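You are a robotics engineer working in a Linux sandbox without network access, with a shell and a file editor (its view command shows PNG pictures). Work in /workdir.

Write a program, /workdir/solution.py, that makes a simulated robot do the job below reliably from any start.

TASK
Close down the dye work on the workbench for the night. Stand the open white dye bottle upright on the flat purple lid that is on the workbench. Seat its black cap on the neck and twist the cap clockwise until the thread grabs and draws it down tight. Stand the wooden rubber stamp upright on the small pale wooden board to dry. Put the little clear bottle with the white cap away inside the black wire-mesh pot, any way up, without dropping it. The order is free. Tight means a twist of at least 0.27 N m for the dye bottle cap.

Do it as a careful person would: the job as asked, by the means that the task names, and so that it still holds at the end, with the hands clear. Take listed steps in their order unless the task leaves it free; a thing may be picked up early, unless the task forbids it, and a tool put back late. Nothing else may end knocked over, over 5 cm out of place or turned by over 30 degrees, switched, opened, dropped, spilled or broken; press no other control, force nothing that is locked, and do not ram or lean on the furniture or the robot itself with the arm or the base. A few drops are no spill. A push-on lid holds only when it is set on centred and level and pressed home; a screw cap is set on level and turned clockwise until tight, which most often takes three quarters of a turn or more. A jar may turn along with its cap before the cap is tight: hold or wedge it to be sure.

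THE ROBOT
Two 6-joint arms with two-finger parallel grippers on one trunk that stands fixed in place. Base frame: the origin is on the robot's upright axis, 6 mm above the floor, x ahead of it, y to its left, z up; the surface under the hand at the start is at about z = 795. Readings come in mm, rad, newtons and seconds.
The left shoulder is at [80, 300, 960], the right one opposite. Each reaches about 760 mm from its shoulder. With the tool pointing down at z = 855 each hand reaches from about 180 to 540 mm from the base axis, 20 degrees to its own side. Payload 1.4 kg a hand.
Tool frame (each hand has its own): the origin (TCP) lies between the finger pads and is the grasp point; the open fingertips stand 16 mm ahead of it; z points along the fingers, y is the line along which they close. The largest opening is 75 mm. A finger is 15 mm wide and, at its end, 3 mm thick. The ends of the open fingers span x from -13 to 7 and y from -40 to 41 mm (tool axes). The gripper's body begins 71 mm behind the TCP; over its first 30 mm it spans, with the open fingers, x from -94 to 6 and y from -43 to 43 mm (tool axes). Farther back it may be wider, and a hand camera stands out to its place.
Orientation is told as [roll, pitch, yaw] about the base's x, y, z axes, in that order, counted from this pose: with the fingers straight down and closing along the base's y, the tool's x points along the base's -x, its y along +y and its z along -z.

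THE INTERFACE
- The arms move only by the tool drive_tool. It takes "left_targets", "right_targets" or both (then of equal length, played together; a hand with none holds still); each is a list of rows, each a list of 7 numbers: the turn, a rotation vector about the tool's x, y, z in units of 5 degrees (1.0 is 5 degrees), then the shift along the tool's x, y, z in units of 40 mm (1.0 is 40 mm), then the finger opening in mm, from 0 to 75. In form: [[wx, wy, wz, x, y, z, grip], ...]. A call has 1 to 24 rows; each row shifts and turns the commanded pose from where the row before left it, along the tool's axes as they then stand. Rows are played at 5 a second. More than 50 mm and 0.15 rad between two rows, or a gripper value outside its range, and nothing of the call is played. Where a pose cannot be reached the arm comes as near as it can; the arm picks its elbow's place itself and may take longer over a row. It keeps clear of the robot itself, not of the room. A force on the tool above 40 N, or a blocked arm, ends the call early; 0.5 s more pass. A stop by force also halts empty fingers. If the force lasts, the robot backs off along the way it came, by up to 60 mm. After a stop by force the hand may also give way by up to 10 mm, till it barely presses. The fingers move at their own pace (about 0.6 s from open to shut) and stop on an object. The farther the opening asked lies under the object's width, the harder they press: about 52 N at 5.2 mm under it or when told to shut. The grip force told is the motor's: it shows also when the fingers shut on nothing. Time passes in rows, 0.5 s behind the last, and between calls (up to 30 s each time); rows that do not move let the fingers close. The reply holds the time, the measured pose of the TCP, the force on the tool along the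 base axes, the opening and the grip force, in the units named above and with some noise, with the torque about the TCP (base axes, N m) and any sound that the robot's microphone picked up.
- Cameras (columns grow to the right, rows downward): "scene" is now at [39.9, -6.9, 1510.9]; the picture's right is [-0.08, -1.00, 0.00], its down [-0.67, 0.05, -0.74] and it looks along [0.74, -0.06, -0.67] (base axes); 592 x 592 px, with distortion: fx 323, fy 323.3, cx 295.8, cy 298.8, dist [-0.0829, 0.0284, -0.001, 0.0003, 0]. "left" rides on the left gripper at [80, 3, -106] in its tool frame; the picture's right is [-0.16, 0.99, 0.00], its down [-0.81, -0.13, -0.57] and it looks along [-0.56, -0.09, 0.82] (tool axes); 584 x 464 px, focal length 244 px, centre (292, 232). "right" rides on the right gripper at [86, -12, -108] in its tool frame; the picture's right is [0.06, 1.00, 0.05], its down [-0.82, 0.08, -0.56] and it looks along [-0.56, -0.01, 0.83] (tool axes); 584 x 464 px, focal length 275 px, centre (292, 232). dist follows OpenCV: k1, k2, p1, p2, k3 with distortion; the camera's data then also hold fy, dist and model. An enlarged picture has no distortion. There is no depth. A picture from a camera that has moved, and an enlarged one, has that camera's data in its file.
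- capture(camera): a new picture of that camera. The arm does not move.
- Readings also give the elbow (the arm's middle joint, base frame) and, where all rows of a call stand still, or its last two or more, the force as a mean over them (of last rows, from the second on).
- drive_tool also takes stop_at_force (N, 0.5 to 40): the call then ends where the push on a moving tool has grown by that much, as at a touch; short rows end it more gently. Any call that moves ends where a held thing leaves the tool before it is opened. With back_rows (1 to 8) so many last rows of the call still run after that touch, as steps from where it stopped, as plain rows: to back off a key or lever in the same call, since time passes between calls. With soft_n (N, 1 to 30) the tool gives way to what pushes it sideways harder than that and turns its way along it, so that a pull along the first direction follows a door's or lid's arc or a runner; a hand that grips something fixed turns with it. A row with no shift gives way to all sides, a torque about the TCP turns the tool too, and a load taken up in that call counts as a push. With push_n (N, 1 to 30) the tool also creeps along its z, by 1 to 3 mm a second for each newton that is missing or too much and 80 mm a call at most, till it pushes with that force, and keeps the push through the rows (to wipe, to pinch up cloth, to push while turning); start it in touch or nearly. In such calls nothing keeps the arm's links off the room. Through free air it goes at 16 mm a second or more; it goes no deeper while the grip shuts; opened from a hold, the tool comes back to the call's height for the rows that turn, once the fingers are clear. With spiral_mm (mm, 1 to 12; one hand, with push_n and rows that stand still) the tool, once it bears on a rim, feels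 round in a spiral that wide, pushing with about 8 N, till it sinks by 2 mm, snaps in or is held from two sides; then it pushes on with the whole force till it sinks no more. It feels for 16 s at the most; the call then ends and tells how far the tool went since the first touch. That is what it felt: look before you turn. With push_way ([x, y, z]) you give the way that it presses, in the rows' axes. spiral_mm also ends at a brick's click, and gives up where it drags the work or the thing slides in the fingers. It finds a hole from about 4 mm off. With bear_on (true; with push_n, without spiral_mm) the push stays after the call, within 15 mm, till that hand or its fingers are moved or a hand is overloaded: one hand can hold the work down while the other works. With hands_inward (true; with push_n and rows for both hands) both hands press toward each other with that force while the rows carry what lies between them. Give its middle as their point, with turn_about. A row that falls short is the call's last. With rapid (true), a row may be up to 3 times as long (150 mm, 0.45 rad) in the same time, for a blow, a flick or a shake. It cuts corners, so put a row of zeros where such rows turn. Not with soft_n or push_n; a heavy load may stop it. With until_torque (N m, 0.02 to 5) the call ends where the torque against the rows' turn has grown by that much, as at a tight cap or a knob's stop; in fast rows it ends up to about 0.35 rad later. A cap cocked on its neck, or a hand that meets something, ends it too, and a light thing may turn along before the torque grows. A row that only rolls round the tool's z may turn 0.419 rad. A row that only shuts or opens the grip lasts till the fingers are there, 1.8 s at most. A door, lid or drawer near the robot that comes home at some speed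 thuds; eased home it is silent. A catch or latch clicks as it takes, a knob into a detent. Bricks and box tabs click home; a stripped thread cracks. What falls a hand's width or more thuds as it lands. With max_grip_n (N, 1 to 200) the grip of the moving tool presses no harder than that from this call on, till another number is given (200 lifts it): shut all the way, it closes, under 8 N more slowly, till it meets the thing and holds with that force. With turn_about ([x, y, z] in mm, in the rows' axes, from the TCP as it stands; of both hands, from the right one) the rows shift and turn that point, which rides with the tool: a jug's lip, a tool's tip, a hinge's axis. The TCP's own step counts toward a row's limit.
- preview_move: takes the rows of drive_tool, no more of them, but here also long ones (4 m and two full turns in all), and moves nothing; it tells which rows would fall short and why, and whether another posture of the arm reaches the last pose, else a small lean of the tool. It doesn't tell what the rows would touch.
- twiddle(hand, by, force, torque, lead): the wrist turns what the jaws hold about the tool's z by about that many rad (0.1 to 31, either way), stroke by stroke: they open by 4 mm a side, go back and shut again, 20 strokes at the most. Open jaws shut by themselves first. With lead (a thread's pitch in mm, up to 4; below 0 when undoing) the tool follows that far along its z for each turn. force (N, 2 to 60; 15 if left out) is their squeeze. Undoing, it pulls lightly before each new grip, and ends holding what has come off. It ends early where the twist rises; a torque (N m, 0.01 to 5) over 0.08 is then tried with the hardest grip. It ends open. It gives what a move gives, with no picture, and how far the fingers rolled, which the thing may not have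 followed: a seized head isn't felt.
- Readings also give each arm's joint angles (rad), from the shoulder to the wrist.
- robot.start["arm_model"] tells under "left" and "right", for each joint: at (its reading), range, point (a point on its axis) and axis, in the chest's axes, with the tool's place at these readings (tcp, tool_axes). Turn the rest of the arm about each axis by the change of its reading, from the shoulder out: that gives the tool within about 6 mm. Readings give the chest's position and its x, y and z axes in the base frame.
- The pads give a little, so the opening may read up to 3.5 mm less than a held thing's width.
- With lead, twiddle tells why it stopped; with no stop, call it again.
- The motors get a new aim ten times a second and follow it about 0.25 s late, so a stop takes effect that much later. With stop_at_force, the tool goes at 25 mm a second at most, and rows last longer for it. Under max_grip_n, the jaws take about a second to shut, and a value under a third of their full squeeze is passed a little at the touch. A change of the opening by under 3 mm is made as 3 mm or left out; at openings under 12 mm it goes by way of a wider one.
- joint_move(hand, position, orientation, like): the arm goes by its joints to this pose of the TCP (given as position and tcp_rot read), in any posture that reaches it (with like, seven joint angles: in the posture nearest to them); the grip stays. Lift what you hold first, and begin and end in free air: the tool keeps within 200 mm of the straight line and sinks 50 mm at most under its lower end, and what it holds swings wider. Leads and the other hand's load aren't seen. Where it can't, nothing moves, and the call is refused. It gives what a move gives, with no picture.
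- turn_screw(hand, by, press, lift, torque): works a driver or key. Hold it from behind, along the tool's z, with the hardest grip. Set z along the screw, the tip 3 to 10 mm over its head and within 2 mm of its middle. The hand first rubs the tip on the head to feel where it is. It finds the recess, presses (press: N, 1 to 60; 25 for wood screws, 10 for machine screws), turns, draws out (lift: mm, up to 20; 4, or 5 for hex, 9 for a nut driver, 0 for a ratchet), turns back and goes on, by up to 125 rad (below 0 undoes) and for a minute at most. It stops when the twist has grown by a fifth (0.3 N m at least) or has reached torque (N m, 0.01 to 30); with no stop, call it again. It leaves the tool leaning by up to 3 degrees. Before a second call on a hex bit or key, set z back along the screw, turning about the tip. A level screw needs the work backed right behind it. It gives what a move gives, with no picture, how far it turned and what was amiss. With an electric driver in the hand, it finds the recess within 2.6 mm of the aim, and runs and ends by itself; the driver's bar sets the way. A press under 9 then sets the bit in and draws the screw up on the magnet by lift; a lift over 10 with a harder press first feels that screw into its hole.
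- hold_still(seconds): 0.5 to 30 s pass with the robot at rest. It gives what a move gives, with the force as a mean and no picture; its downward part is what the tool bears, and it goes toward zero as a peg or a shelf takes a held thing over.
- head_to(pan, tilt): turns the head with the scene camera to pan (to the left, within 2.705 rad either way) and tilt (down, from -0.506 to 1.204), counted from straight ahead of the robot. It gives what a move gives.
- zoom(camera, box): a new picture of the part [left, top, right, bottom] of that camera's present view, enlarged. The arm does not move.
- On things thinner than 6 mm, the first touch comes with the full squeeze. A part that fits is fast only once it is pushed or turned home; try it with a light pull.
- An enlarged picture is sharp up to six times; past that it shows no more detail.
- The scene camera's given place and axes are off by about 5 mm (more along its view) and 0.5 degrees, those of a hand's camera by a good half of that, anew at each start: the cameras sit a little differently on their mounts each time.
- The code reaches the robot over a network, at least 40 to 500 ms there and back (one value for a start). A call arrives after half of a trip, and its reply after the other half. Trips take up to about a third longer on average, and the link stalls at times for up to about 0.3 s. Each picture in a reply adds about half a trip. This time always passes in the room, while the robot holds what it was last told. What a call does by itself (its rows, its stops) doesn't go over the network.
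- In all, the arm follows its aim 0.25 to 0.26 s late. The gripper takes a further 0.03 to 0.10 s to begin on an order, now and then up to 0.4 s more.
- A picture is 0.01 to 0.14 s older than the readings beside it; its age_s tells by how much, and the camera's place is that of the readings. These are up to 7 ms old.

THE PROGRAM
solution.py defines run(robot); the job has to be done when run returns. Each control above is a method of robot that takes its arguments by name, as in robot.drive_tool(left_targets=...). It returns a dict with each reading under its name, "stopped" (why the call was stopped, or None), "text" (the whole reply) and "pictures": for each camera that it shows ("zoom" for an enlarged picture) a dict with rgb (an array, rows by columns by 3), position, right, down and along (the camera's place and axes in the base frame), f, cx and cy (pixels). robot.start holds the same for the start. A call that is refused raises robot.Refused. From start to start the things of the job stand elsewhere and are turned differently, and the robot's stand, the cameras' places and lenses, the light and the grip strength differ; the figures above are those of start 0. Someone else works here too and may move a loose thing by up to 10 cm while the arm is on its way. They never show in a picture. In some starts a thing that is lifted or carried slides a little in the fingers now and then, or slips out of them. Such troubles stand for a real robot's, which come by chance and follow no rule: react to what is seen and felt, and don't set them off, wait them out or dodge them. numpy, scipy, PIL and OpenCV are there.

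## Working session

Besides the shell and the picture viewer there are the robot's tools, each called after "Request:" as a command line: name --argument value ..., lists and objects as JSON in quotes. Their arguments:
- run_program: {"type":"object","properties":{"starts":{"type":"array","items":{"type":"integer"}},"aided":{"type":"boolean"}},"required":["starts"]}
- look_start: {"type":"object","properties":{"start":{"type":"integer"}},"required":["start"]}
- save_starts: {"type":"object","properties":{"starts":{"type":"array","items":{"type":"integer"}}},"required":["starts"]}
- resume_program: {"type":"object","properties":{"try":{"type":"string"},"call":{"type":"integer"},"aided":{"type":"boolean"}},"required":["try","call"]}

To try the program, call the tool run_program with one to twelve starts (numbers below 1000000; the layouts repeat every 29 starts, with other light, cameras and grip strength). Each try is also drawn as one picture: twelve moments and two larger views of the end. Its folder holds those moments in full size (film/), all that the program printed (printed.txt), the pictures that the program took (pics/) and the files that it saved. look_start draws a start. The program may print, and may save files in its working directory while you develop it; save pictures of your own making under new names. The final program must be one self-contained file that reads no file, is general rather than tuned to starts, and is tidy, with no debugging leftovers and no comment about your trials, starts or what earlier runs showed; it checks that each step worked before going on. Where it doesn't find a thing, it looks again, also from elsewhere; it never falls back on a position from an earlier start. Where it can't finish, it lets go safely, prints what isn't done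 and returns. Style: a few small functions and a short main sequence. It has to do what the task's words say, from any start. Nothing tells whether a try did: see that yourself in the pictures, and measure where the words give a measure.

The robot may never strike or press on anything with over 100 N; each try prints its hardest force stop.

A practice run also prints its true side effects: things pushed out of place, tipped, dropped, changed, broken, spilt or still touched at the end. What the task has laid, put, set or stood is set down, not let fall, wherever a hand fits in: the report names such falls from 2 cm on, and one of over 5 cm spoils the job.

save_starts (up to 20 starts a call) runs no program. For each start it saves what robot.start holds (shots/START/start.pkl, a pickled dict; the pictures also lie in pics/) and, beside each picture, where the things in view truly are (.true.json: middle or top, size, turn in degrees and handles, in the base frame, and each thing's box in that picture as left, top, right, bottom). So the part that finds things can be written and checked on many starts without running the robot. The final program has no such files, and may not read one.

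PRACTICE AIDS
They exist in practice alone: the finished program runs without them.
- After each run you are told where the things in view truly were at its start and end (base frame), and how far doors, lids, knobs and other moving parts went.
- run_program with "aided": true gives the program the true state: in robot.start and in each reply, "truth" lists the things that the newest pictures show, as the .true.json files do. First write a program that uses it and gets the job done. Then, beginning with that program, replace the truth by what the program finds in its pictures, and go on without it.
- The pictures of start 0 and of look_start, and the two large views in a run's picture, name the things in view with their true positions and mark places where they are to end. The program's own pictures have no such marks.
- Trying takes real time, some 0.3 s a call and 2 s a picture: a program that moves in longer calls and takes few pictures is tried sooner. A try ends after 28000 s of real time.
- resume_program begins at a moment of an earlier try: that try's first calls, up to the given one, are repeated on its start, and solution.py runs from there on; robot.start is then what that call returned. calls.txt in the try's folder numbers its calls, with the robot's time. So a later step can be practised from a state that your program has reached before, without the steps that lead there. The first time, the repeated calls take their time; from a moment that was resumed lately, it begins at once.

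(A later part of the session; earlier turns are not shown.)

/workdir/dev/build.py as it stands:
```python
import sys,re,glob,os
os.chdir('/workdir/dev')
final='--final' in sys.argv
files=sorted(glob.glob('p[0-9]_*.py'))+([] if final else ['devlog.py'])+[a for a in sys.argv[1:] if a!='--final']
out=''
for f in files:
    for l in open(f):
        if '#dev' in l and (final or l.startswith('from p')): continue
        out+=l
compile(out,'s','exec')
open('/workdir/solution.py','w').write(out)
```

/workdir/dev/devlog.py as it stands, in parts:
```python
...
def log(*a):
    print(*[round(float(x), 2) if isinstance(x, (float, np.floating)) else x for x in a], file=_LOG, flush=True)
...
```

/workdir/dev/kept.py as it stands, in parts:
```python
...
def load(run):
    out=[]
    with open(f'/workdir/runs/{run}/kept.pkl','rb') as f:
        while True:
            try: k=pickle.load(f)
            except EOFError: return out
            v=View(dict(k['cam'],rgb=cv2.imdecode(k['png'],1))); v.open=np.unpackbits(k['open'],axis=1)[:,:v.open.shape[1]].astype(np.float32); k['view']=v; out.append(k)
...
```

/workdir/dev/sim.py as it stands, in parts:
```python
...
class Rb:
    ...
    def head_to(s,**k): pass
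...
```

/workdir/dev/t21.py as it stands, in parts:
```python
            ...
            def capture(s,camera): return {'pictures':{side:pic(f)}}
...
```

Request:
run_program --starts '[321,326,327,328,329,330,331,334,337,339,340,342]'

```text
start 321: the program ran to its end; ended at 518 s after 307 calls; force stops 0; side effects: none; picture: runs/040_start321/film.png
truly, at the start (base frame, mm): small bottle middle [673.0, 337.0, 877.0], turned 84.0 degrees; pen pot middle [530.0, -359.0, 851.0], turned 57.0 degrees; dye bottle middle [592.0, -220.0, 873.0], turned -129.0 degrees; roller box lid middle [671.0, -52.0, 812.0], turned 2.0 degrees; rubber stamp middle [594.0, 217.0, 841.0], turned 47.0 degrees; test board middle [648.0, 97.0, 807.0], turned 49.0 degrees; bottle cap middle [673.0, 337.0, 948.0], turned 84.0 degrees; dye bottle cap middle [659.0, -170.0, 810.0], turned -26.0 degrees
truly, at the end (base frame, mm): small bottle middle [532.0, -357.0, 881.0], turned 11.0 degrees; pen pot middle [530.0, -359.0, 851.0], turned 57.0 degrees; dye bottle middle [673.0, -50.0, 893.0], turned -96.0 degrees; roller box lid middle [671.0, -52.0, 812.0], turned 2.0 degrees; rubber stamp middle [647.0, 106.0, 850.0], turned -23.0 degrees; test board middle [648.0, 97.0, 807.0], turned 49.0 degrees; bottle cap middle [532.0, -357.0, 952.0], turned 11.0 degrees; dye bottle cap middle [673.0, -50.0, 960.0], turned 101.0 degrees
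truly, parts that move: roller box flap turns from 0 (shut) to 115 (open) degrees: -0 at the start, -0 to -0 on the way, -0 at the end; dye roller turns from 0 (shut) to 360 (open) degrees: -0 at the start, -0 to -0 on the way, -0 at the end; peg jaw turns from 0 (shut) to 27 (open) degrees: -0 at the start, -0 to -0 on the way, -0 at the end; peg jaw turns from 0 (shut) to 27 (open) degrees: -0 at the start, -0 to -0 on the way, -0 at the end; peg jaw turns from 0 (shut) to 27 (open) degrees: -0 at the start, -0 to -0 on the way, -0 at the end; peg jaw turns from 0 (shut) to 27 (open) degrees: -0 at the start, -0 to -0 on the way, -0 at the end

start 326: the program ran to its end; ended at 546 s after 347 calls; force stops 0; side effects: none; picture: runs/040_start326/film.png
truly, at the start (base frame, mm): small bottle middle [711.0, 316.0, 868.0], turned -43.0 degrees; pen pot middle [658.0, -300.0, 843.0], turned 7.0 degrees; dye bottle middle [736.0, -88.0, 865.0], turned -108.0 degrees; roller box lid middle [605.0, 91.0, 804.0], turned -55.0 degrees; rubber stamp middle [606.0, 228.0, 833.0], turned 3.0 degrees; test board middle [713.0, 182.0, 798.0], turned 5.0 degrees; bottle cap middle [711.0, 316.0, 939.0], turned -43.0 degrees; dye bottle cap middle [631.0, -93.0, 801.0], turned 22.0 degrees
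truly, at the end (base frame, mm): small bottle middle [661.0, -301.0, 872.0], turned -99.0 degrees; pen pot middle [658.0, -300.0, 843.0], turned 7.0 degrees; dye bottle middle [608.0, 92.0, 885.0], turned -100.0 degrees; roller box lid middle [605.0, 91.0, 804.0], turned -55.0 degrees; rubber stamp middle [711.0, 182.0, 842.0], turned 62.0 degrees; test board middle [713.0, 182.0, 798.0], turned 5.0 degrees; dye bottle cap middle [608.0, 92.0, 951.0], turned -142.0 degrees
truly, parts that move: roller box flap turns from 0 (shut) to 115 (open) degrees: -0 at the start, -0 to -0 on the way, -0 at the end; dye roller turns from 0 (shut) to 360 (open) degrees: -0 at the start, -0 to -0 on the way, -0 at the end; peg jaw turns from 0 (shut) to 27 (open) degrees: -0 at the start, -0 to -0 on the way, -0 at the end; peg jaw turns from 0 (shut) to 27 (open) degrees: -0 at the start, -0 to -0 on the way, -0 at the end; peg jaw turns from 0 (shut) to 27 (open) degrees: -0 at the start, -0 to -0 on the way, -0 at the end

start 327: the program ran to its end; ended at 540 s after 331 calls; force stops 0; side effects: none; picture: runs/040_start327/film.png
truly, at the start (base frame, mm): small bottle middle [730.0, 344.0, 872.0], turned 48.0 degrees; pen pot middle [724.0, -246.0, 847.0], turned -54.0 degrees; dye bottle middle [743.0, -120.0, 869.0], turned -67.0 degrees; roller box lid middle [634.0, 22.0, 808.0], turned -18.0 degrees; rubber stamp middle [671.0, 249.0, 837.0], turned 94.0 degrees; test board middle [705.0, 154.0, 802.0], turned -102.0 degrees; dye bottle cap middle [627.0, -113.0, 805.0], turned 42.0 degrees; bottle cap middle [730.0, 344.0, 943.0], turned 48.0 degrees
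truly, at the end (base frame, mm): small bottle middle [721.0, -245.0, 876.0], turned -2.0 degrees; pen pot middle [724.0, -246.0, 847.0], turned -54.0 degrees; dye bottle middle [639.0, 23.0, 889.0], turned -26.0 degrees; roller box lid middle [635.0, 24.0, 808.0], turned -20.0 degrees; rubber stamp middle [708.0, 155.0, 846.0], turned 115.0 degrees; test board middle [705.0, 154.0, 802.0], turned -102.0 degrees; dye bottle cap middle [639.0, 23.0, 955.0], turned 138.0 degrees
truly, parts that move: roller box flap turns from 0 (shut) to 115 (open) degrees: -0 at the start, -0 to -0 on the way, -0 at the end; dye roller turns from 0 (shut) to 360 (open) degrees: -0 at the start, -0 to -0 on the way, -0 at the end; peg jaw turns from 0 (shut) to 27 (open) degrees: -0 at the start, -0 to -0 on the way, -0 at the end; desk fan vanes turns from 0 (shut) to 180 (open) degrees: 0 at the start, 0 to 0 on the way, 0 at the end

start 328: the program ran to its end; ended at 604 s after 354 calls; force stops 0; side effects: none; picture: runs/040_start328/film.png
truly, at the start (base frame, mm): small bottle middle [675.0, 311.0, 883.0], turned -102.0 degrees; pen pot middle [540.0, -257.0, 858.0], turned -128.0 degrees; dye bottle middle [718.0, -259.0, 880.0], turned 12.0 degrees; roller box lid middle [659.0, 30.0, 819.0], turned -81.0 degrees; rubber stamp middle [542.0, 248.0, 848.0], turned -43.0 degrees; test board middle [684.0, 196.0, 813.0], turned 48.0 degrees; bottle cap middle [675.0, 311.0, 954.0], turned -102.0 degrees; dye bottle cap middle [673.0, -147.0, 816.0], turned 61.0 degrees; 19 mm leather strap middle [771.0, 77.0, 810.0], its own corners [[759.0, -53.0, 810.0], [801.0, -362.0, 810.0], [778.0, 518.0, 810.0], [753.0, 194.0, 810.0]], 100% lying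 open; leather offcut middle [819.0, -441.0, 810.0], its own corners [[849.0, -462.0, 810.0], [855.0, -443.0, 810.0], [789.0, -421.0, 810.0], [783.0, -439.0, 810.0]], 100% lying open
truly, at the end (base frame, mm): small bottle middle [539.0, -260.0, 887.0], turned -161.0 degrees; pen pot middle [540.0, -257.0, 858.0], turned -128.0 degrees; dye bottle middle [659.0, 30.0, 900.0], turned 25.0 degrees; roller box lid middle [658.0, 31.0, 819.0], turned -81.0 degrees; rubber stamp middle [681.0, 195.0, 857.0], turned -41.0 degrees; test board middle [684.0, 196.0, 813.0], turned 48.0 degrees; bottle cap middle [539.0, -260.0, 958.0], turned -161.0 degrees; dye bottle cap middle [659.0, 30.0, 966.0], turned 177.0 degrees
truly, parts that move: dye roller turns from 0 (shut) to 360 (open) degrees: -0 at the start, -0 to -0 on the way, -0 at the end; roller box flap turns from 0 (shut) to 115 (open) degrees: -0 at the start, -0 to -0 on the way, -0 at the end; desk fan speed dial turns from 0 (shut) to 120 (open) degrees: 0 at the start, 0 to 0 on the way, 0 at the end; peg jaw turns from 0 (shut) to 27 (open) degrees: -0 at the start, -0 to -0 on the way, -0 at the end

start 329: the program ran to its end; ended at 564 s after 348 calls; force stops 0; side effects: none; picture: runs/040_start329/film.png
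truly, at the start (base frame, mm): small bottle middle [729.0, 222.0, 868.0], turned -78.0 degrees; pen pot middle [541.0, -408.0, 843.0], turned 61.0 degrees; dye bottle middle [642.0, -400.0, 865.0], turned -173.0 degrees; roller box lid middle [662.0, -113.0, 804.0], turned -100.0 degrees; rubber stamp middle [582.0, 177.0, 833.0], turned -79.0 degrees; test board middle [715.0, 20.0, 798.0], turned 172.0 degrees; dye bottle cap middle [580.0, -224.0, 801.0], turned 0.0 degrees; bottle cap middle [729.0, 222.0, 939.0], turned -78.0 degrees
truly, at the end (base frame, mm): small bottle middle [540.0, -406.0, 872.0], turned -144.0 degrees; pen pot middle [541.0, -408.0, 843.0], turned 61.0 degrees; dye bottle middle [666.0, -112.0, 885.0], turned 167.0 degrees; roller box lid middle [662.0, -113.0, 804.0], turned -100.0 degrees; rubber stamp middle [714.0, 24.0, 842.0], turned -95.0 degrees; test board middle [715.0, 20.0, 798.0], turned 172.0 degrees; bottle cap middle [540.0, -406.0, 943.0], turned -144.0 degrees; dye bottle cap middle [666.0, -112.0, 951.0], turned 124.0 degrees
truly, parts that move: dye roller turns from 0 (shut) to 360 (open) degrees: -0 at the start, -0 to -0 on the way, -0 at the end; peg jaw turns from 0 (shut) to 27 (open) degrees: -0 at the start, -0 to -0 on the way, -0 at the end; roller box flap turns from 0 (shut) to 115 (open) degrees: -0 at the start, -0 to -0 on the way, -0 at the end; peg jaw turns from 0 (shut) to 27 (open) degrees: -0 at the start, -0 to -0 on the way, -0 at the end; peg jaw turns from 0 (shut) to 27 (open) degrees: -0 at the start, -0 to -0 on the way, -0 at the end

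start 330: the program ran to its end; ended at 560 s after 307 calls; force stops 0; side effects: none; picture: runs/040_start330/film.png
truly, at the start (base frame, mm): small bottle middle [658.0, 191.0, 872.0], turned 65.0 degrees; pen pot middle [499.0, -435.0, 847.0], turned -104.0 degrees; dye bottle middle [673.0, -378.0, 869.0], turned 143.0 degrees; roller box lid middle [568.0, -139.0, 808.0], turned 1.0 degrees; rubber stamp middle [549.0, 206.0, 837.0], turned 106.0 degrees; test board middle [636.0, -21.0, 802.0], turned -93.0 degrees; dye bottle cap middle [664.0, -245.0, 805.0], turned 54.0 degrees; bottle cap middle [658.0, 191.0, 943.0], turned 65.0 degrees; 19 mm leather strap middle [765.0, -83.0, 799.0], its own corners [[741.0, -212.0, 799.0], [752.0, -523.0, 799.0], [817.0, 354.0, 799.0], [759.0, 34.0, 799.0]], 100% lying open
truly, at the end (base frame, mm): small bottle middle [500.0, -431.0, 876.0], turned -5.0 degrees; pen pot middle [499.0, -435.0, 847.0], turned -104.0 degrees; dye bottle middle [569.0, -137.0, 889.0], turned 171.0 degrees; roller box lid middle [568.0, -139.0, 808.0], turned 1.0 degrees; rubber stamp middle [643.0, -27.0, 846.0], turned 146.0 degrees; test board middle [636.0, -21.0, 802.0], turned -93.0 degrees; dye bottle cap middle [569.0, -137.0, 955.0], turned -177.0 degrees; bottle cap middle [500.0, -431.0, 947.0], turned -5.0 degrees
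truly, parts that move: peg jaw turns from 0 (shut) to 27 (open) degrees: -0 at the start, -0 to -0 on the way, -0 at the end; peg jaw turns from 0 (shut) to 27 (open) degrees: -0 at the start, -0 to -0 on the way, -0 at the end; peg jaw turns from 0 (shut) to 27 (open) degrees: -0 at the start, -0 to -0 on the way, -0 at the end; roller box flap turns from 0 (shut) to 115 (open) degrees: -0 at the start, -0 to -0 on the way, -0 at the end; dye roller turns from 0 (shut) to 360 (open) degrees: -0 at the start, -0 to -0 on the way, -0 at the end

start 331: the program ran to its end; ended at 512 s after 324 calls; force stops 0; side effects: none; picture: runs/040_start331/film.png
truly, at the start (base frame, mm): small bottle middle [643.0, 322.0, 866.0], turned 111.0 degrees; pen pot middle [651.0, -260.0, 840.0], turned 148.0 degrees; dye bottle middle [616.0, -150.0, 862.0], turned -50.0 degrees; roller box lid middle [670.0, 46.0, 801.0], turned 6.0 degrees; rubber stamp middle [523.0, 297.0, 830.0], turned 30.0 degrees; test board middle [657.0, 167.0, 796.0], turned -120.0 degrees; bottle cap middle [643.0, 322.0, 937.0], turned 111.0 degrees; dye bottle cap middle [568.0, -53.0, 799.0], turned 22.0 degrees; 19 mm leather strap middle [750.0, 105.0, 792.0], its own corners [[748.0, -26.0, 792.0], [812.0, -331.0, 792.0], [726.0, 544.0, 792.0], [724.0, 219.0, 792.0]], 100% lying open; 19 mm leather strap middle [779.0, 122.0, 792.0], its own corners [[779.0, -34.0, 792.0], [840.0, -313.0, 792.0], [754.0, 562.0, 792.0], [735.0, 560.0, 792.0]], 100% lying open; 19 mm leather strap middle [808.0, 140.0, 792.0], its own corners [[809.0, -42.0, 792.0], [868.0, -295.0, 792.0], [781.0, 580.0, 792.0], [762.0, 578.0, 792.0]], 100% lying open
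truly, at the end (base frame, mm): small bottle middle [652.0, -260.0, 870.0], turned 46.0 degrees; pen pot middle [651.0, -260.0, 840.0], turned 148.0 degrees; dye bottle middle [673.0, 42.0, 882.0], turned -48.0 degrees; roller box lid middle [672.0, 45.0, 801.0], turned 6.0 degrees; rubber stamp middle [659.0, 166.0, 839.0], turned -17.0 degrees; test board middle [657.0, 167.0, 796.0], turned -120.0 degrees; dye bottle cap middle [673.0, 42.0, 949.0], turned -174.0 degrees; bottle cap middle [652.0, -260.0, 941.0], turned 46.0 degrees
truly, parts that move: roller box flap turns from 0 (shut) to 115 (open) degrees: -0 at the start, -0 to -0 on the way, -0 at the end; dye roller turns from 0 (shut) to 360 (open) degrees: -0 at the start, -0 to -0 on the way, -0 at the end; desk fan vanes turns from 0 (shut) to 180 (open) degrees: 0 at the start, 0 to 0 on the way, 0 at the end

start 334: the program ran to its end; ended at 605 s after 336 calls; force stops 0; side effects: none; picture: runs/040_start334/film.png
truly, at the start (base frame, mm): small bottle middle [651.0, 419.0, 878.0], turned -64.0 degrees; pen pot middle [716.0, -208.0, 852.0], turned 11.0 degrees; dye bottle middle [612.0, -171.0, 874.0], turned 39.0 degrees; roller box lid middle [586.0, 111.0, 813.0], turned -122.0 degrees; rubber stamp middle [676.0, 323.0, 842.0], turned -173.0 degrees; test board middle [700.0, 229.0, 808.0], turned 3.0 degrees; bottle cap middle [651.0, 419.0, 949.0], turned -64.0 degrees; dye bottle cap middle [692.0, -36.0, 811.0], turned 16.0 degrees
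truly, at the end (base frame, mm): small bottle middle [716.0, -207.0, 882.0], turned -125.0 degrees; pen pot middle [716.0, -208.0, 852.0], turned 11.0 degrees; dye bottle middle [593.0, 116.0, 894.0], turned 77.0 degrees; roller box lid middle [586.0, 111.0, 813.0], turned -122.0 degrees; rubber stamp middle [710.0, 234.0, 851.0], turned 107.0 degrees; test board middle [700.0, 229.0, 808.0], turned 3.0 degrees; dye bottle cap middle [593.0, 116.0, 961.0], turned 172.0 degrees
truly, parts that move: roller box flap turns from 0 (shut) to 115 (open) degrees: -0 at the start, -0 to -0 on the way, -0 at the end; dye roller turns from 0 (shut) to 360 (open) degrees: -0 at the start, -0 to -0 on the way, -0 at the end; peg jaw turns from 0 (shut) to 27 (open) degrees: -0 at the start, -0 to -0 on the way, -0 at the end; peg jaw turns from 0 (shut) to 27 (open) degrees: -0 at the start, -0 to -0 on the way, -0 at the end; peg jaw turns from 0 (shut) to 27 (open) degrees: -0 at the start, -0 to -0 on the way, -0 at the end; peg jaw turns from 0 (shut) to 27 (open) degrees: -0 at the start, -0 to -0 on the way, -0 at the end; desk fan vanes turns from 0 (shut) to 180 (open) degrees: 0 at the start, 0 to 0 on the way, 0 at the end

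start 337: the program ran to its end; ended at 493 s after 318 calls; force stops 0; side effects: none; picture: runs/040_start337/film.png
truly, at the start (base frame, mm): small bottle middle [682.0, 279.0, 878.0], turned -166.0 degrees; pen pot middle [633.0, -323.0, 853.0], turned 69.0 degrees; dye bottle middle [657.0, -203.0, 875.0], turned -69.0 degrees; roller box lid middle [618.0, 16.0, 814.0], turned -85.0 degrees; rubber stamp middle [540.0, 278.0, 843.0], turned 27.0 degrees; test board middle [583.0, 172.0, 808.0], turned 144.0 degrees; dye bottle cap middle [550.0, -109.0, 811.0], turned 22.0 degrees; bottle cap middle [682.0, 279.0, 949.0], turned -166.0 degrees
truly, at the end (base frame, mm): small bottle middle [632.0, -326.0, 882.0], turned 130.0 degrees; pen pot middle [633.0, -323.0, 853.0], turned 69.0 degrees; dye bottle middle [620.0, 18.0, 895.0], turned -28.0 degrees; roller box lid middle [618.0, 16.0, 814.0], turned -85.0 degrees; rubber stamp middle [582.0, 168.0, 852.0], turned 46.0 degrees; test board middle [583.0, 172.0, 808.0], turned 144.0 degrees; dye bottle cap middle [620.0, 18.0, 961.0], turned 175.0 degrees
truly, parts that move: roller box flap turns from 0 (shut) to 115 (open) degrees: -0 at the start, -0 to -0 on the way, -0 at the end; dye roller turns from 0 (shut) to 360 (open) degrees: -0 at the start, -0 to -0 on the way, -0 at the end; peg jaw turns from 0 (shut) to 27 (open) degrees: -0 at the start, -0 to -0 on the way, -0 at the end; desk fan vanes turns from 0 (shut) to 180 (open) degrees: 0 at the start, 0 to 0 on the way, 0 at the end

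start 339: the program ran to its end; ended at 612 s after 323 calls; force stops 0; side effects: raw strap on the floor; raw strap on the floor; raw strap on the floor; raw strap on the floor; raw strap on the floor; raw strap on the floor; picture: runs/040_start339/film.png
truly, at the start (base frame, mm): small bottle middle [702.0, 241.0, 867.0], turned 0.0 degrees; pen pot middle [586.0, -481.0, 842.0], turned 6.0 degrees; dye bottle middle [653.0, -162.0, 864.0], turned -42.0 degrees; roller box lid middle [571.0, -17.0, 803.0], turned -14.0 degrees; rubber stamp middle [568.0, 157.0, 832.0], turned -135.0 degrees; test board middle [671.0, 119.0, 797.0], turned -20.0 degrees; dye bottle cap middle [575.0, -131.0, 800.0], turned -63.0 degrees; bottle cap middle [702.0, 241.0, 938.0], turned 0.0 degrees
truly, at the end (base frame, mm): small bottle middle [585.0, -481.0, 871.0], turned -73.0 degrees; pen pot middle [586.0, -481.0, 842.0], turned 6.0 degrees; dye bottle middle [575.0, -14.0, 884.0], turned -28.0 degrees; roller box lid middle [571.0, -17.0, 803.0], turned -14.0 degrees; rubber stamp middle [668.0, 124.0, 841.0], turned -113.0 degrees; test board middle [671.0, 119.0, 797.0], turned -20.0 degrees; dye bottle cap middle [575.0, -14.0, 950.0], turned 27.0 degrees
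truly, parts that move: dye roller turns from 0 (shut) to 360 (open) degrees: -0 at the start, -0 to -0 on the way, -0 at the end; roller box flap turns from 0 (shut) to 115 (open) degrees: -0 at the start, -0 to -0 on the way, -0 at the end; peg jaw turns from 0 (shut) to 27 (open) degrees: -0 at the start, -0 to -0 on the way, -0 at the end; desk fan vanes turns from 0 (shut) to 180 (open) degrees: 0 at the start, 0 to 0 on the way, 0 at the end; desk fan speed dial turns from 0 (shut) to 120 (open) degrees: 0 at the start, 0 to 0 on the way, 0 at the end

start 340: the program ran to its end; ended at 490 s after 318 calls; force stops 0; side effects: none; picture: runs/040_start340/film.png
truly, at the start (base frame, mm): small bottle middle [644.0, 262.0, 881.0], turned 13.0 degrees; pen pot middle [545.0, -397.0, 856.0], turned 25.0 degrees; dye bottle middle [654.0, -205.0, 878.0], turned -72.0 degrees; roller box lid middle [550.0, -47.0, 817.0], turned -79.0 degrees; rubber stamp middle [511.0, 204.0, 846.0], turned 160.0 degrees; test board middle [661.0, 65.0, 811.0], turned -92.0 degrees; dye bottle cap middle [534.0, -192.0, 814.0], turned 43.0 degrees; bottle cap middle [644.0, 262.0, 952.0], turned 13.0 degrees; 19 mm leather strap middle [737.0, -60.0, 808.0], its own corners [[711.0, -188.0, 808.0], [717.0, -499.0, 808.0], [796.0, 377.0, 808.0], [733.0, 58.0, 808.0]], 100% lying open; leather offcut middle [726.0, -581.0, 808.0], its own corners [[753.0, -604.0, 808.0], [761.0, -587.0, 808.0], [698.0, -557.0, 808.0], [690.0, -574.0, 808.0]], 100% lying open
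truly, at the end (base frame, mm): small bottle middle [543.0, -399.0, 885.0], turned -40.0 degrees; pen pot middle [545.0, -397.0, 856.0], turned 25.0 degrees; dye bottle middle [550.0, -45.0, 898.0], turned -58.0 degrees; roller box lid middle [550.0, -47.0, 817.0], turned -79.0 degrees; rubber stamp middle [664.0, 62.0, 855.0], turned 175.0 degrees; test board middle [661.0, 65.0, 811.0], turned -92.0 degrees; dye bottle cap middle [550.0, -45.0, 964.0], turned -142.0 degrees; bottle cap middle [543.0, -399.0, 956.0], turned -40.0 degrees
truly, parts that move: roller box flap turns from 0 (shut) to 115 (open) degrees: -0 at the start, -0 to -0 on the way, -0 at the end; dye roller turns from 0 (shut) to 360 (open) degrees: -0 at the start, -0 to -0 on the way, -0 at the end; peg jaw turns from 0 (shut) to 27 (open) degrees: -0 at the start, -0 to -0 on the way, -0 at the end; peg jaw turns from 0 (shut) to 27 (open) degrees: -0 at the start, -0 to -0 on the way, -0 at the end; peg jaw turns from 0 (shut) to 27 (open) degrees: -0 at the start, -0 to -0 on the way, -0 at the end

start 342: the program ran to its end; ended at 519 s after 318 calls; force stops 0; side effects: none; picture: runs/040_start342/film.png
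truly, at the start (base frame, mm): small bottle middle [695.0, 198.0, 884.0], turned 16.0 degrees; pen pot middle [517.0, -410.0, 858.0], turned 148.0 degrees; dye bottle middle [636.0, -347.0, 880.0], turned 83.0 degrees; roller box lid middle [536.0, -169.0, 819.0], turned -179.0 degrees; rubber stamp middle [570.0, 138.0, 848.0], turned 66.0 degrees; test board middle [624.0, -11.0, 814.0], turned -108.0 degrees; dye bottle cap middle [659.0, -251.0, 817.0], turned 46.0 degrees; bottle cap middle [695.0, 198.0, 955.0], turned 16.0 degrees; 19 mm leather strap middle [760.0, -110.0, 811.0], its own corners [[730.0, -237.0, 811.0], [728.0, -549.0, 811.0], [829.0, 325.0, 811.0], [758.0, 8.0, 811.0]], 100% lying open; 19 mm leather strap middle [792.0, -98.0, 811.0], its own corners [[758.0, -251.0, 811.0], [759.0, -537.0, 811.0], [860.0, 337.0, 811.0], [841.0, 339.0, 811.0]], 100% lying open
truly, at the end (base frame, mm): small bottle middle [520.0, -407.0, 888.0], turned -56.0 degrees; pen pot middle [517.0, -410.0, 858.0], turned 148.0 degrees; dye bottle middle [540.0, -166.0, 900.0], turned 114.0 degrees; roller box lid middle [536.0, -169.0, 819.0], turned -179.0 degrees; rubber stamp middle [627.0, 0.0, 857.0], turned 1.0 degrees; test board middle [624.0, -11.0, 814.0], turned -108.0 degrees; dye bottle cap middle [540.0, -166.0, 967.0], turned -139.0 degrees; bottle cap middle [520.0, -407.0, 959.0], turned -56.0 degrees
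truly, parts that move: roller box flap turns from 0 (shut) to 115 (open) degrees: -0 at the start, -0 to -0 on the way, -0 at the end; dye roller turns from 0 (shut) to 360 (open) degrees: -0 at the start, -0 to -0 on the way, -0 at the end; peg jaw turns from 0 (shut) to 27 (open) degrees: -0 at the start, -0 to -0 on the way, -0 at the end; peg jaw turns from 0 (shut) to 27 (open) degrees: -0 at the start, -0 to -0 on the way, -0 at the end; peg jaw turns from 0 (shut) to 27 (open) degrees: -0 at the start, -0 to -0 on the way, -0 at the end
```

View /workdir/runs/040_start339/film.png

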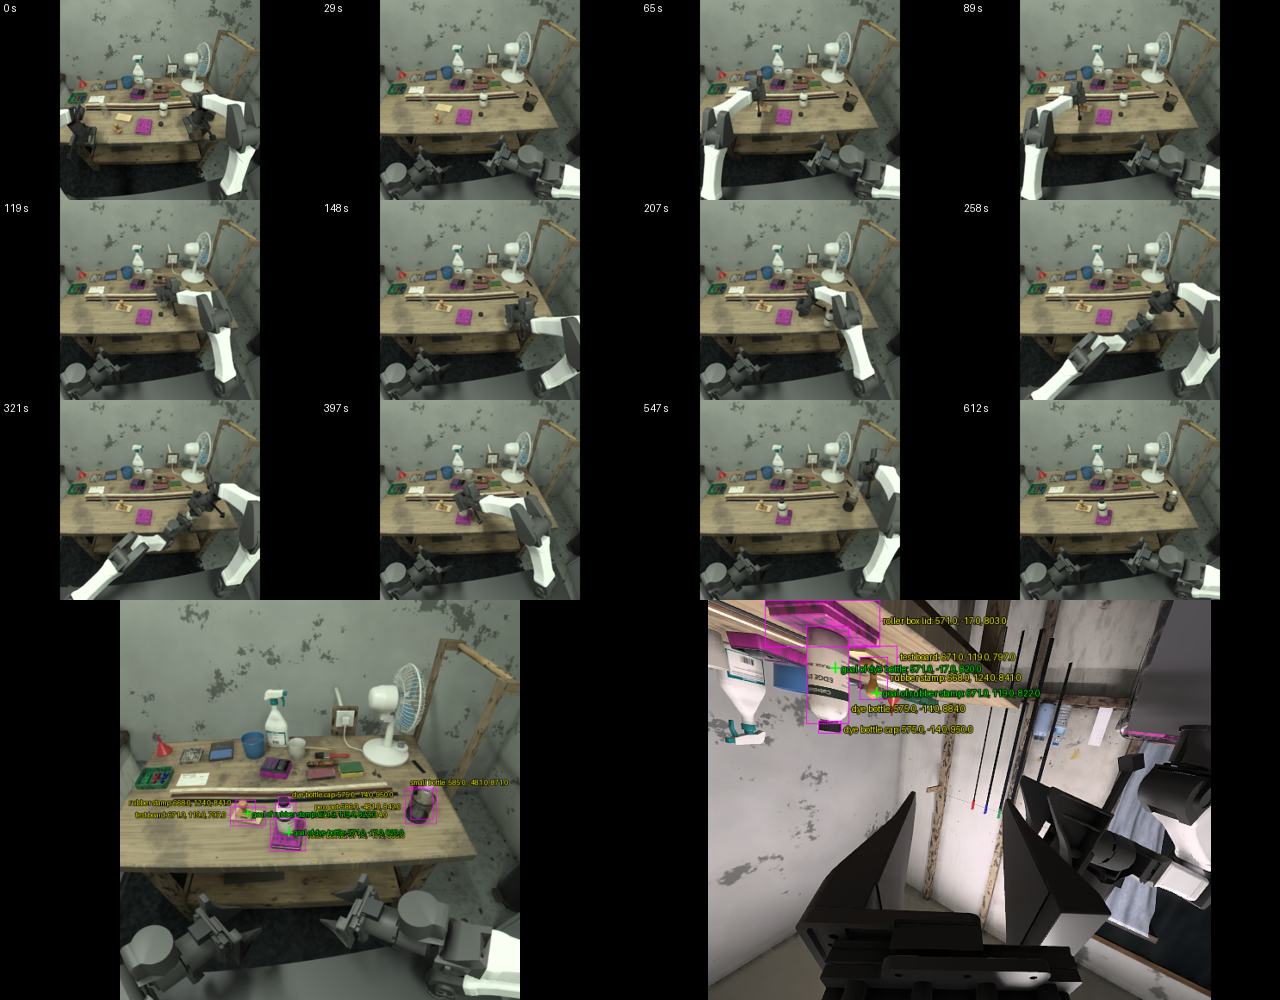

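```bash
cd /workdir/dev; ls ../runs/040_start339 ../runs/040_start339/film; ./lg 040_start339 "PLAN|travel|SETBACK" 140; grep -l "raw strap" ../shots/*/pics/*.true.json | head; for d in ../runs/0*_start*; do s=${d##*start}; [ $((s%29)) = 20 ] && echo $d; done
```

```text
../runs/040_start339:
calls.txt
cp_cap1.pkl
cp_cap2.pkl
cp_clear1.pkl
cp_clear2.pkl
cp_dye1.pkl
cp_over.pkl
cp_stamp1.pkl
film
film.png
kept.pkl
log.txt
pics
printed.txt
solution.py

../runs/040_start339/film:
00_0s.png
01_29s.png
02_65s.png
03_89s.png
04_119s.png
05_148s.png
06_207s.png
07_258s.png
08_321s.png
09_397s.png
10_547s.png
11_612s.png
travel left 2.0 [306. 152. 1035.]
travel left 1.8 [234. 93. 965.]
travel right 2.2 [305. -186. 1035.]
travel right 2.0 [234. -93. 965.]
PLAN stamp board 0.18 left [573.7 157.8 857. ] [-21.5 53. ] [677.5 120.1 866. ] [1.8 53. ]
travel left 3.21 [507. 184. 911.]
travel left 8.02 [678. 120. 901.]
travel left 3.61 [234. 93. 965.]
PLAN dye None 0.0 right [659.1 -160. 880. ] [13.2 56. ] [471.3 -284. 880. ] [2.3 56. ]
travel right 3.74 [586. -177. 930.]
travel right 16.02 [471. -284. 915.]
travel right 2.97 [234. -93. 965.]
PLAN cap 11.19 [580.2 -132.6 813.5] [78.2 38. ]
travel right 5.81 [239. -94. 970.] [548. -191. 970.] [569. -187. 884.]
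travel right 34.59 [551. -192. 949.] [466. -266. 997.] [471. -286. 982.]
travel left 3.02 [422. -209. 903.]
travel left 1.64 [439. -233. 833.]
travel left 3.37 [234. 93. 965.]
travel right 3.02 [234. -93. 965.]
PLAN dye lid 0.0 right [474. -281.7 880. ] [2.6 56. ] [577.1 -15.5 900. ] [28.8 56. ]
travel right 2.98 [399. -285. 930.]
travel right 17.25 [495. -249. 926.] [521. -159. 925.] [537. -94. 939.] [577. -16. 935.]
travel right 2.64 [234. -93. 965.]
PLAN clear None 0.08 left [706.9 241.8 940. ] [-5.1 59. ] [506.3 -124. 940. ] [-37.5 59. ]
travel left 4.43 [231. 97. 986.] [459. 264. 986.] [630. 249. 986.]
travel left 31.2 [696. 252. 976.] [573. 237. 977.] [486. -7. 1000.] [506. -124. 975.]
travel left 2.4 [234. 93. 965.]
PLAN clear pot 0.0 right [505.6 -125.9 940. ] [21.4 53. ] [590.9 -478.7 944. ] [-18.6 53. ]
travel right 5.07 [526. -457. 1002.]
travel right 3.54 [438. -430. 1002.] [433. -154. 1002.] [439. -152. 994.]
travel right 33.1 [516. -216. 990.] [532. -306. 985.] [551. -391. 1071.] [591. -479. 1069.]
travel right 5.21 [439. -427. 997.] [234. -93. 997.] [234. -93. 965.]
../runs/024_start107
../runs/025_start107
../runs/040_start339
```

```bash
cd /workdir && python3 - <<'E'
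import json,glob,collections
C=collections.Counter(); ex={}
for p in glob.glob('shots/*/pics/*.true.json')+glob.glob('shots/*/*.true.json'):
    J=json.load(open(p)); L=J if isinstance(J,list) else next(v for v in J.values() if isinstance(v,list))
    for t in L:
        C[t['name']]+=1; ex.setdefault(t['name'],(p.split('/')[1],t.get('centre')))
for k,v in C.most_common(): print(k,v,ex[k],end=' | ')
E
grep -rl "raw strap" runs --include=*.txt --include=*.json | head; ls shots | tr '\n' ' '
```

```text
19 mm leather strap 177 ('1009', [760.0, -110.0, 811.0]) | small bottle 147 ('3', [707.0, 345.0, 881.0]) | pen pot 147 ('3', [579.0, -345.0, 856.0]) | roller box lid 147 ('3', [685.0, -34.0, 817.0]) | rubber stamp 147 ('3', [613.0, 290.0, 846.0]) | test board 147 ('3', [683.0, 90.0, 811.0]) | bottle cap 147 ('3', [707.0, 345.0, 952.0]) | dye bottle 129 ('3', [713.0, -289.0, 878.0]) | dye bottle cap 120 ('3', [668.0, -177.0, 814.0]) | roller box 36 ('42', [645.0, 609.0, 817.0]) | dye roller 27 ('42', [663.0, 594.0, 822.0]) | roller box flap 27 ('42', [633.0, 631.0, 831.0]) | sandpaper piece 15 ('48', [758.0, 557.0, 811.0]) | leather offcut 9 ('21', [726.0, -581.0, 808.0]) | sanding block 9 ('48', [705.0, 619.0, 834.0]) | 0 1 10 1000 1001 1002 1003 1004 1005 1006 1007 1008 1009 11 12 13 14 15 16 17 18 19 2 20 21 22 23 24 25 26 27 28 29 3 30 4 42 43 44 48 5 51 58 6 7 73 8 80 9 
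```

```bash
cd /workdir && python3 - <<'E'
import cv2,numpy as np
a=[cv2.imread('runs/040_start339/film/'+n) for n in ('01_29s.png','11_612s.png')]
print(a[0].shape)
cv2.imwrite('/tmp/m.png',(np.clip(np.hstack(a)/255.,0,1)**.65*255).astype(np.uint8))
E
```

```text
(400, 640, 3)
```

View /tmp/m.png

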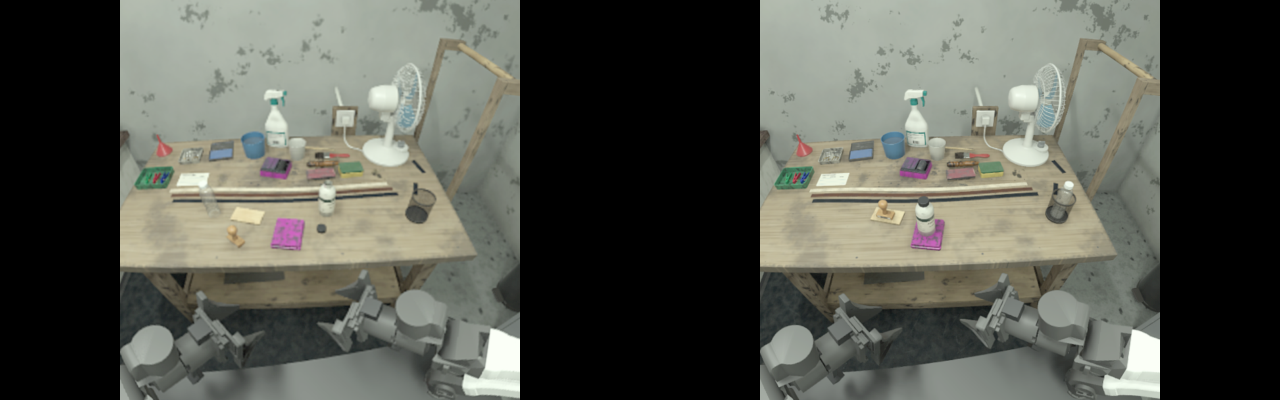

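```bash
cd /workdir && python3 - <<'E'
import cv2,numpy as np,glob
ps=['runs/040_start339/pics/000_scene.png','runs/024_start107/pics/000_scene.png']+[glob.glob(f'shots/{n}/pics/*scene.png')[0] for n in (0,6,25,19)]
a=[cv2.resize(cv2.imread(p),(440,440),interpolation=cv2.INTER_AREA) for p in ps]
im=np.vstack([np.hstack(a[:3]),np.hstack(a[3:])])
cv2.imwrite('/tmp/m.png',(np.clip(im/255.,0,1)**.7*255).astype(np.uint8))
E
tail -2 runs/024_start107/calls.txt runs/025_start107/calls.txt
```

```text
tail: option used in invalid context -- 2
```

View /tmp/m.png

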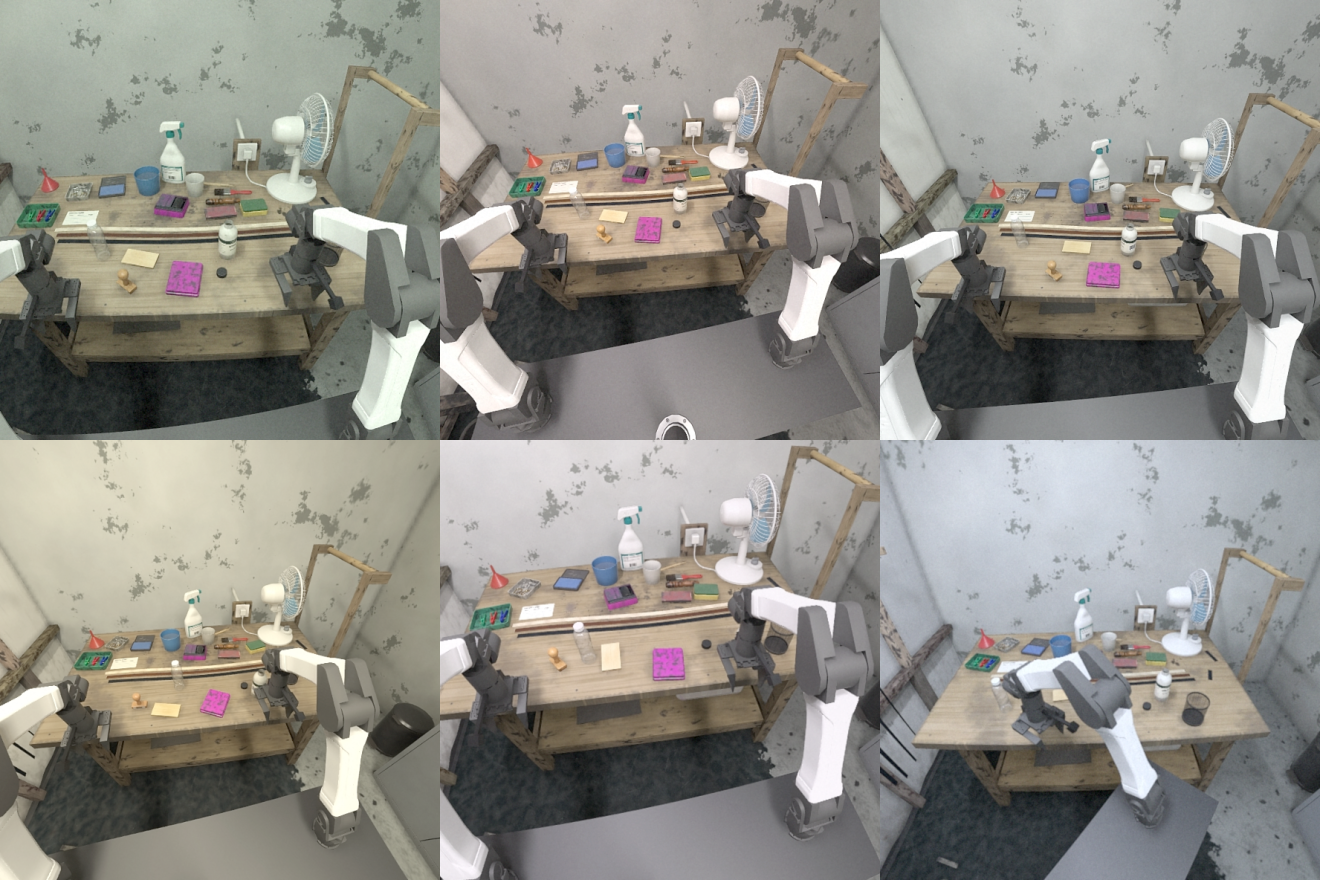

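```bash
cd /workdir && cat > solution.py <<'E'
def run(robot):
    for pan in (-0.8, -1.6, 1.2, 2.4):
        robot.head_to(pan=pan, tilt=0.7)
        robot.capture(camera="scene")
    robot.hold_still(seconds=20)
E
```

```text
(no output)
```

Request:
run_program --starts '[339]' --aided true

```text
start 339: the program ran to its end; ended at 33 s after 9 calls; force stops 0; side effects: raw strap on the floor; raw strap on the floor; raw strap on the floor; raw strap on the floor; raw strap on the floor; picture: runs/041_start339/film.png
truly, at the start (base frame, mm): small bottle middle [702.0, 241.0, 867.0], turned 0.0 degrees; pen pot middle [586.0, -481.0, 842.0], turned 6.0 degrees; dye bottle middle [653.0, -162.0, 864.0], turned -42.0 degrees; roller box lid middle [571.0, -17.0, 803.0], turned -14.0 degrees; rubber stamp middle [568.0, 157.0, 832.0], turned -135.0 degrees; test board middle [671.0, 119.0, 797.0], turned -20.0 degrees; dye bottle cap middle [575.0, -131.0, 800.0], turned -63.0 degrees; bottle cap middle [702.0, 241.0, 938.0], turned 0.0 degrees
truly, at the end (base frame, mm): small bottle middle [702.0, 241.0, 867.0], turned 0.0 degrees; pen pot middle [586.0, -481.0, 842.0], turned 6.0 degrees; dye bottle middle [653.0, -162.0, 864.0], turned -42.0 degrees; roller box lid middle [571.0, -17.0, 803.0], turned -14.0 degrees; rubber stamp middle [568.0, 157.0, 832.0], turned -135.0 degrees; test board middle [671.0, 119.0, 797.0], turned -20.0 degrees; dye bottle cap middle [575.0, -131.0, 800.0], turned -63.0 degrees
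```

```bash
cd /workdir/dev && python3 build.py job.py && cd .. && python3 - <<'E'
import cv2,numpy as np,glob
ps=sorted(glob.glob('runs/041_start339/pics/*scene.png')); print(ps)
ps=ps[1:]; ps=ps[1::2] if len(ps)>=8 else ps
a=[cv2.resize(cv2.imread(p),(400,400),interpolation=cv2.INTER_AREA) for p in ps[:4]]
cv2.imwrite('/tmp/m.png',(np.clip(np.hstack(a)/255.,0,1)**.7*255).astype(np.uint8))
E
```

```text
['runs/041_start339/pics/000_scene.png', 'runs/041_start339/pics/002_scene.png', 'runs/041_start339/pics/004_scene.png', 'runs/041_start339/pics/006_scene.png', 'runs/041_start339/pics/008_scene.png']
```

View /tmp/m.png

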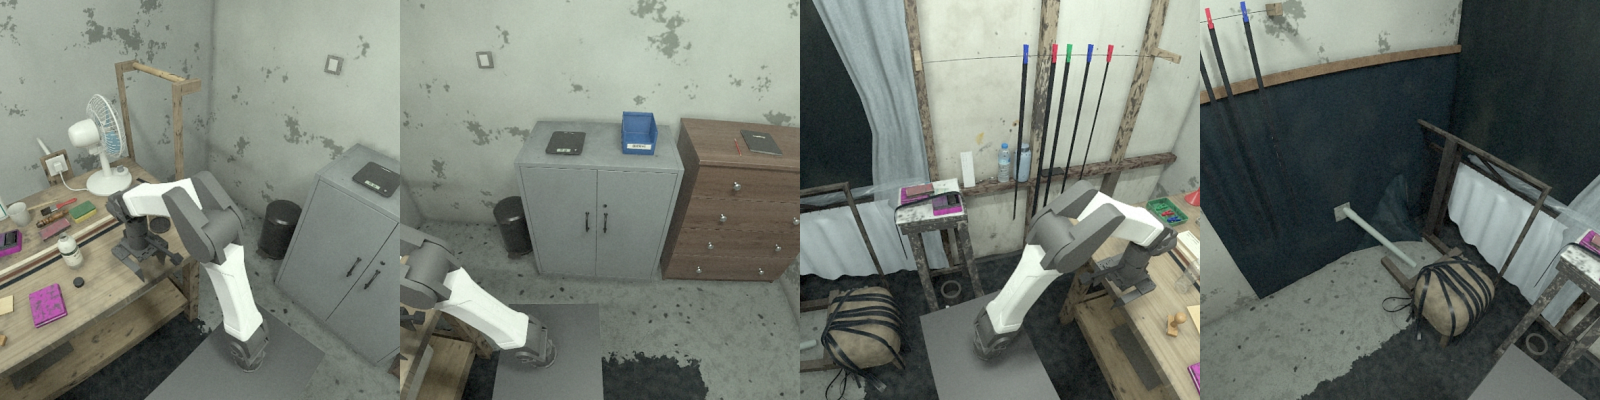

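```bash
cd /workdir/dev && cat > brief <<'E'
#!/usr/bin/env python3
import sys,glob,re
for d in sorted(glob.glob(f'/workdir/runs/{sys.argv[1]}_*')):
    L=open(d+'/log.txt').read().split('\n'); g=lambda s:[l for l in L if l.startswith(s)]
    low=[float(l.split()[1]) for l in g('lowered')]
    sg={}
    for l in g('sight'): w=l.split(); sg[w[1]]=min(sg.get(w[1],1),float(w[2]))
    T=[re.findall(r'(-?[\d.]+)\]',l)[:2] for l in g('TORQUE')]
    F=max(sum(float(x)**2 for x in m.split())**.5 for l in L for m in re.findall(r' F \[([^\]]*)\]',l))
    print(d.split('start')[1],'plans',len(g('PLAN')),'offs',len(g('OFFSET')),'low',min(low,default=0),max(low,default=0),'T',' '.join('/'.join(t) for t in T),'F',round(F),'cal',min(float(l.split()[2]) for l in g('cal')),' '.join(f'{k[:2]}{v}' for k,v in sg.items()),*g('SETBACK'))
E
chmod +x brief; ./brief 040; ./brief 039 | cut -c1-150
```

```text
321 plans 6 offs 3 low -0.26 3.92 T 0.56/-0.57 F 12 cal 0.65 st0.64 bo0.44 dy0.57 ca0.76 cl0.49 po0.78
326 plans 6 offs 3 low -1.18 5.82 T 0.83/-0.67 F 17 cal 0.6 st0.68 bo0.72 dy0.57 ca0.71 cl0.53 po0.76
327 plans 6 offs 3 low -3.71 2.51 T 0.61/-0.49 F 14 cal 0.59 st0.6 bo0.67 dy0.57 ca0.84 cl0.54 po0.69
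328 plans 6 offs 5 low 0.25 3.66 T 0.9/-0.81 F 16 cal 0.67 st0.67 bo0.69 dy0.58 ca0.74 cl0.52 po0.82
329 plans 6 offs 5 low -5.39 5.94 T 0.76/-0.64 F 12 cal 0.7 st0.6 bo0.65 dy0.57 ca0.72 cl0.57 po0.82
330 plans 6 offs 3 low -2.2 4.51 T 0.59/-0.53 F 12 cal 0.66 st0.65 bo0.43 dy0.6 ca0.75 cl0.48 po0.83
331 plans 6 offs 3 low -6.55 3.82 T 1.07/-0.94 F 12 cal 0.67 st0.64 bo0.72 dy0.55 ca0.77 cl0.48 po0.7
334 plans 6 offs 3 low -1.39 9.4 T 0.7/-0.55 F 13 cal 0.61 st0.65 bo0.36 dy0.55 ca0.72 cl0.5 po0.74
337 plans 6 offs 3 low -1.25 5.96 T 1.04/-0.93 F 11 cal 0.66 st0.71 bo0.7 dy0.58 ca0.78 cl0.51 po0.74
339 plans 6 offs 3 low -1.88 2.46 T 0.61/-0.53 F 16 cal 0.62 st0.64 bo0.72 dy0.57 ca0.77 cl0.53 po0.78
340 plans 6 offs 3 low -3.17 4.23 T 0.72/-0.63 F 11 cal 0.65 st0.61 bo0.67 dy0.55 ca0.62 cl0.54 po0.74
342 plans 6 offs 3 low -4.64 3.56 T 0.7/-0.62 F 15 cal 0.65 st0.64 bo0.46 dy0.59 ca0.68 cl0.54 po0.77
315 plans 7 offs 3 low -6.41 3.71 T 0.64/-0.45 F 14 cal 0.63 st0.64 bo0.49 dy0.6 ca0.69 po0.75 cl0.58 SETBACK the cap is not to be seen
316 plans 6 offs 3 low -0.74 4.41 T 0.72/-0.59 F 13 cal 0.65 st0.57 bo0.57 dy0.58 ca0.73 cl0.55 po0.71
317 plans 6 offs 3 low -5.34 1.57 T 0.52/-0.44 F 14 cal 0.65 st0.59 bo0.7 dy0.55 ca0.78 cl0.55 po0.83
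318 plans 6 offs 3 low 0.47 3.25 T 0.84/-0.75 F 11 cal 0.65 st0.65 bo0.53 dy0.56 ca0.79 cl0.52 po0.78
319 plans 6 offs 3 low -2.04 2.42 T 0.81/-0.76 F 15 cal 0.62 st0.6 bo0.68 dy0.59 ca0.73 cl0.54 po0.75
320 plans 6 offs 3 low -1.79 3.78 T 0.99/-0.82 F 16 cal 0.61 st0.53 bo0.5 dy0.57 ca0.68 cl0.52 po0.74
321 plans 11 offs 0 low -2.33 3.21 T  F 14 cal 0.53 st0.62 bo0.48 dy0.63 ca0.82 cl0.51 po0.83 SETBACK the right arm was stopped: out of reach SETBACK 
322 plans 6 offs 3 low -5.24 3.39 T 0.91/-0.71 F 17 cal 0.65 st0.59 bo0.79 dy0.57 ca0.77 cl0.54 po0.77
323 plans 6 offs 3 low -3.87 2.48 T 0.86/-0.78 F 16 cal 0.62 st0.59 bo0.73 dy0.58 ca0.68 cl0.42 po0.76
324 plans 6 offs 3 low -0.41 4.9 T 0.86/-0.75 F 13 cal 0.63 st0.65 bo0.73 dy0.55 ca0.78 cl0.58 po0.73
325 plans 5 offs 3 low -1.94 2.71 T 0.96/-0.88 F 13 cal 0.61 st0.58 bo0.57 dy0.57 ca0.74 po0.77 cl0.54
326 plans 10 offs 3 low -8.12 5.34 T 1.03/-0.91 F 16 cal 0.51 st0.57 bo0.45 dy0.58 ca0.68 cl0.51 po0.73 SETBACK the board is not to be seen SETBACK th
```

```bash
cd /workdir/dev && python3 build.py job.py --final && cd .. && wc solution.py && awk 'length>120{print FILENAME":"FNR": "length}' solution.py | tr '\n' ' '; grep -nE "log\(|keep\(|#dev|checkpoint|Spy|truth|open\(|pickle" solution.py; python3 -m pyflakes solution.py 2>&1 | head; python3 - <<'E'
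import ast,re,collections
s=open('/workdir/solution.py').read(); t=ast.parse(s)
names=[n.name for n in ast.walk(t) if isinstance(n,(ast.FunctionDef,ast.ClassDef))]+[x.id for n in t.body if isinstance(n,ast.Assign) for tg in n.targets for x in ast.walk(tg) if isinstance(x,ast.Name)]
print('unused',[n for n in names if len(re.findall(r'\b'+n+r'\b',s))<2])
for f in ast.walk(t):
    if isinstance(f,ast.FunctionDef):
        used={x.id for x in ast.walk(f) if isinstance(x,ast.Name) and isinstance(x.ctx,ast.Load)}
        un=[a.arg for a in f.args.args if a.arg not in used]+[x.id for x in ast.walk(f) if isinstance(x,ast.Name) and isinstance(x.ctx,ast.Store) and x.id not in used and x.id!='_']
        if un: print(f.name,un)
print(sorted(((f.end_lineno-f.lineno+1,f.name) for f in ast.walk(t) if isinstance(f,ast.FunctionDef)),reverse=True)[:8])
E
```

```text
 1222  6994 57398 solution.py
solution.py:154: 130 solution.py:156: 133 solution.py:339: 124 solution.py:437: 123 solution.py:760: 124 solution.py:761: 123 solution.py:786: 124 146:        self.shade = np.log(cv2.GaussianBlur(self.rgb.astype(np.float32), (0, 0), 0.8) + 25)
python3.13: No module named pyflakes
unused ['run']
[(26, 'plan_route'), (25, 'fit'), (22, 'close_dye'), (21, 'find'), (20, 'play'), (19, 'attempt'), (18, 'overview'), (17, 'aim_at')]
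```

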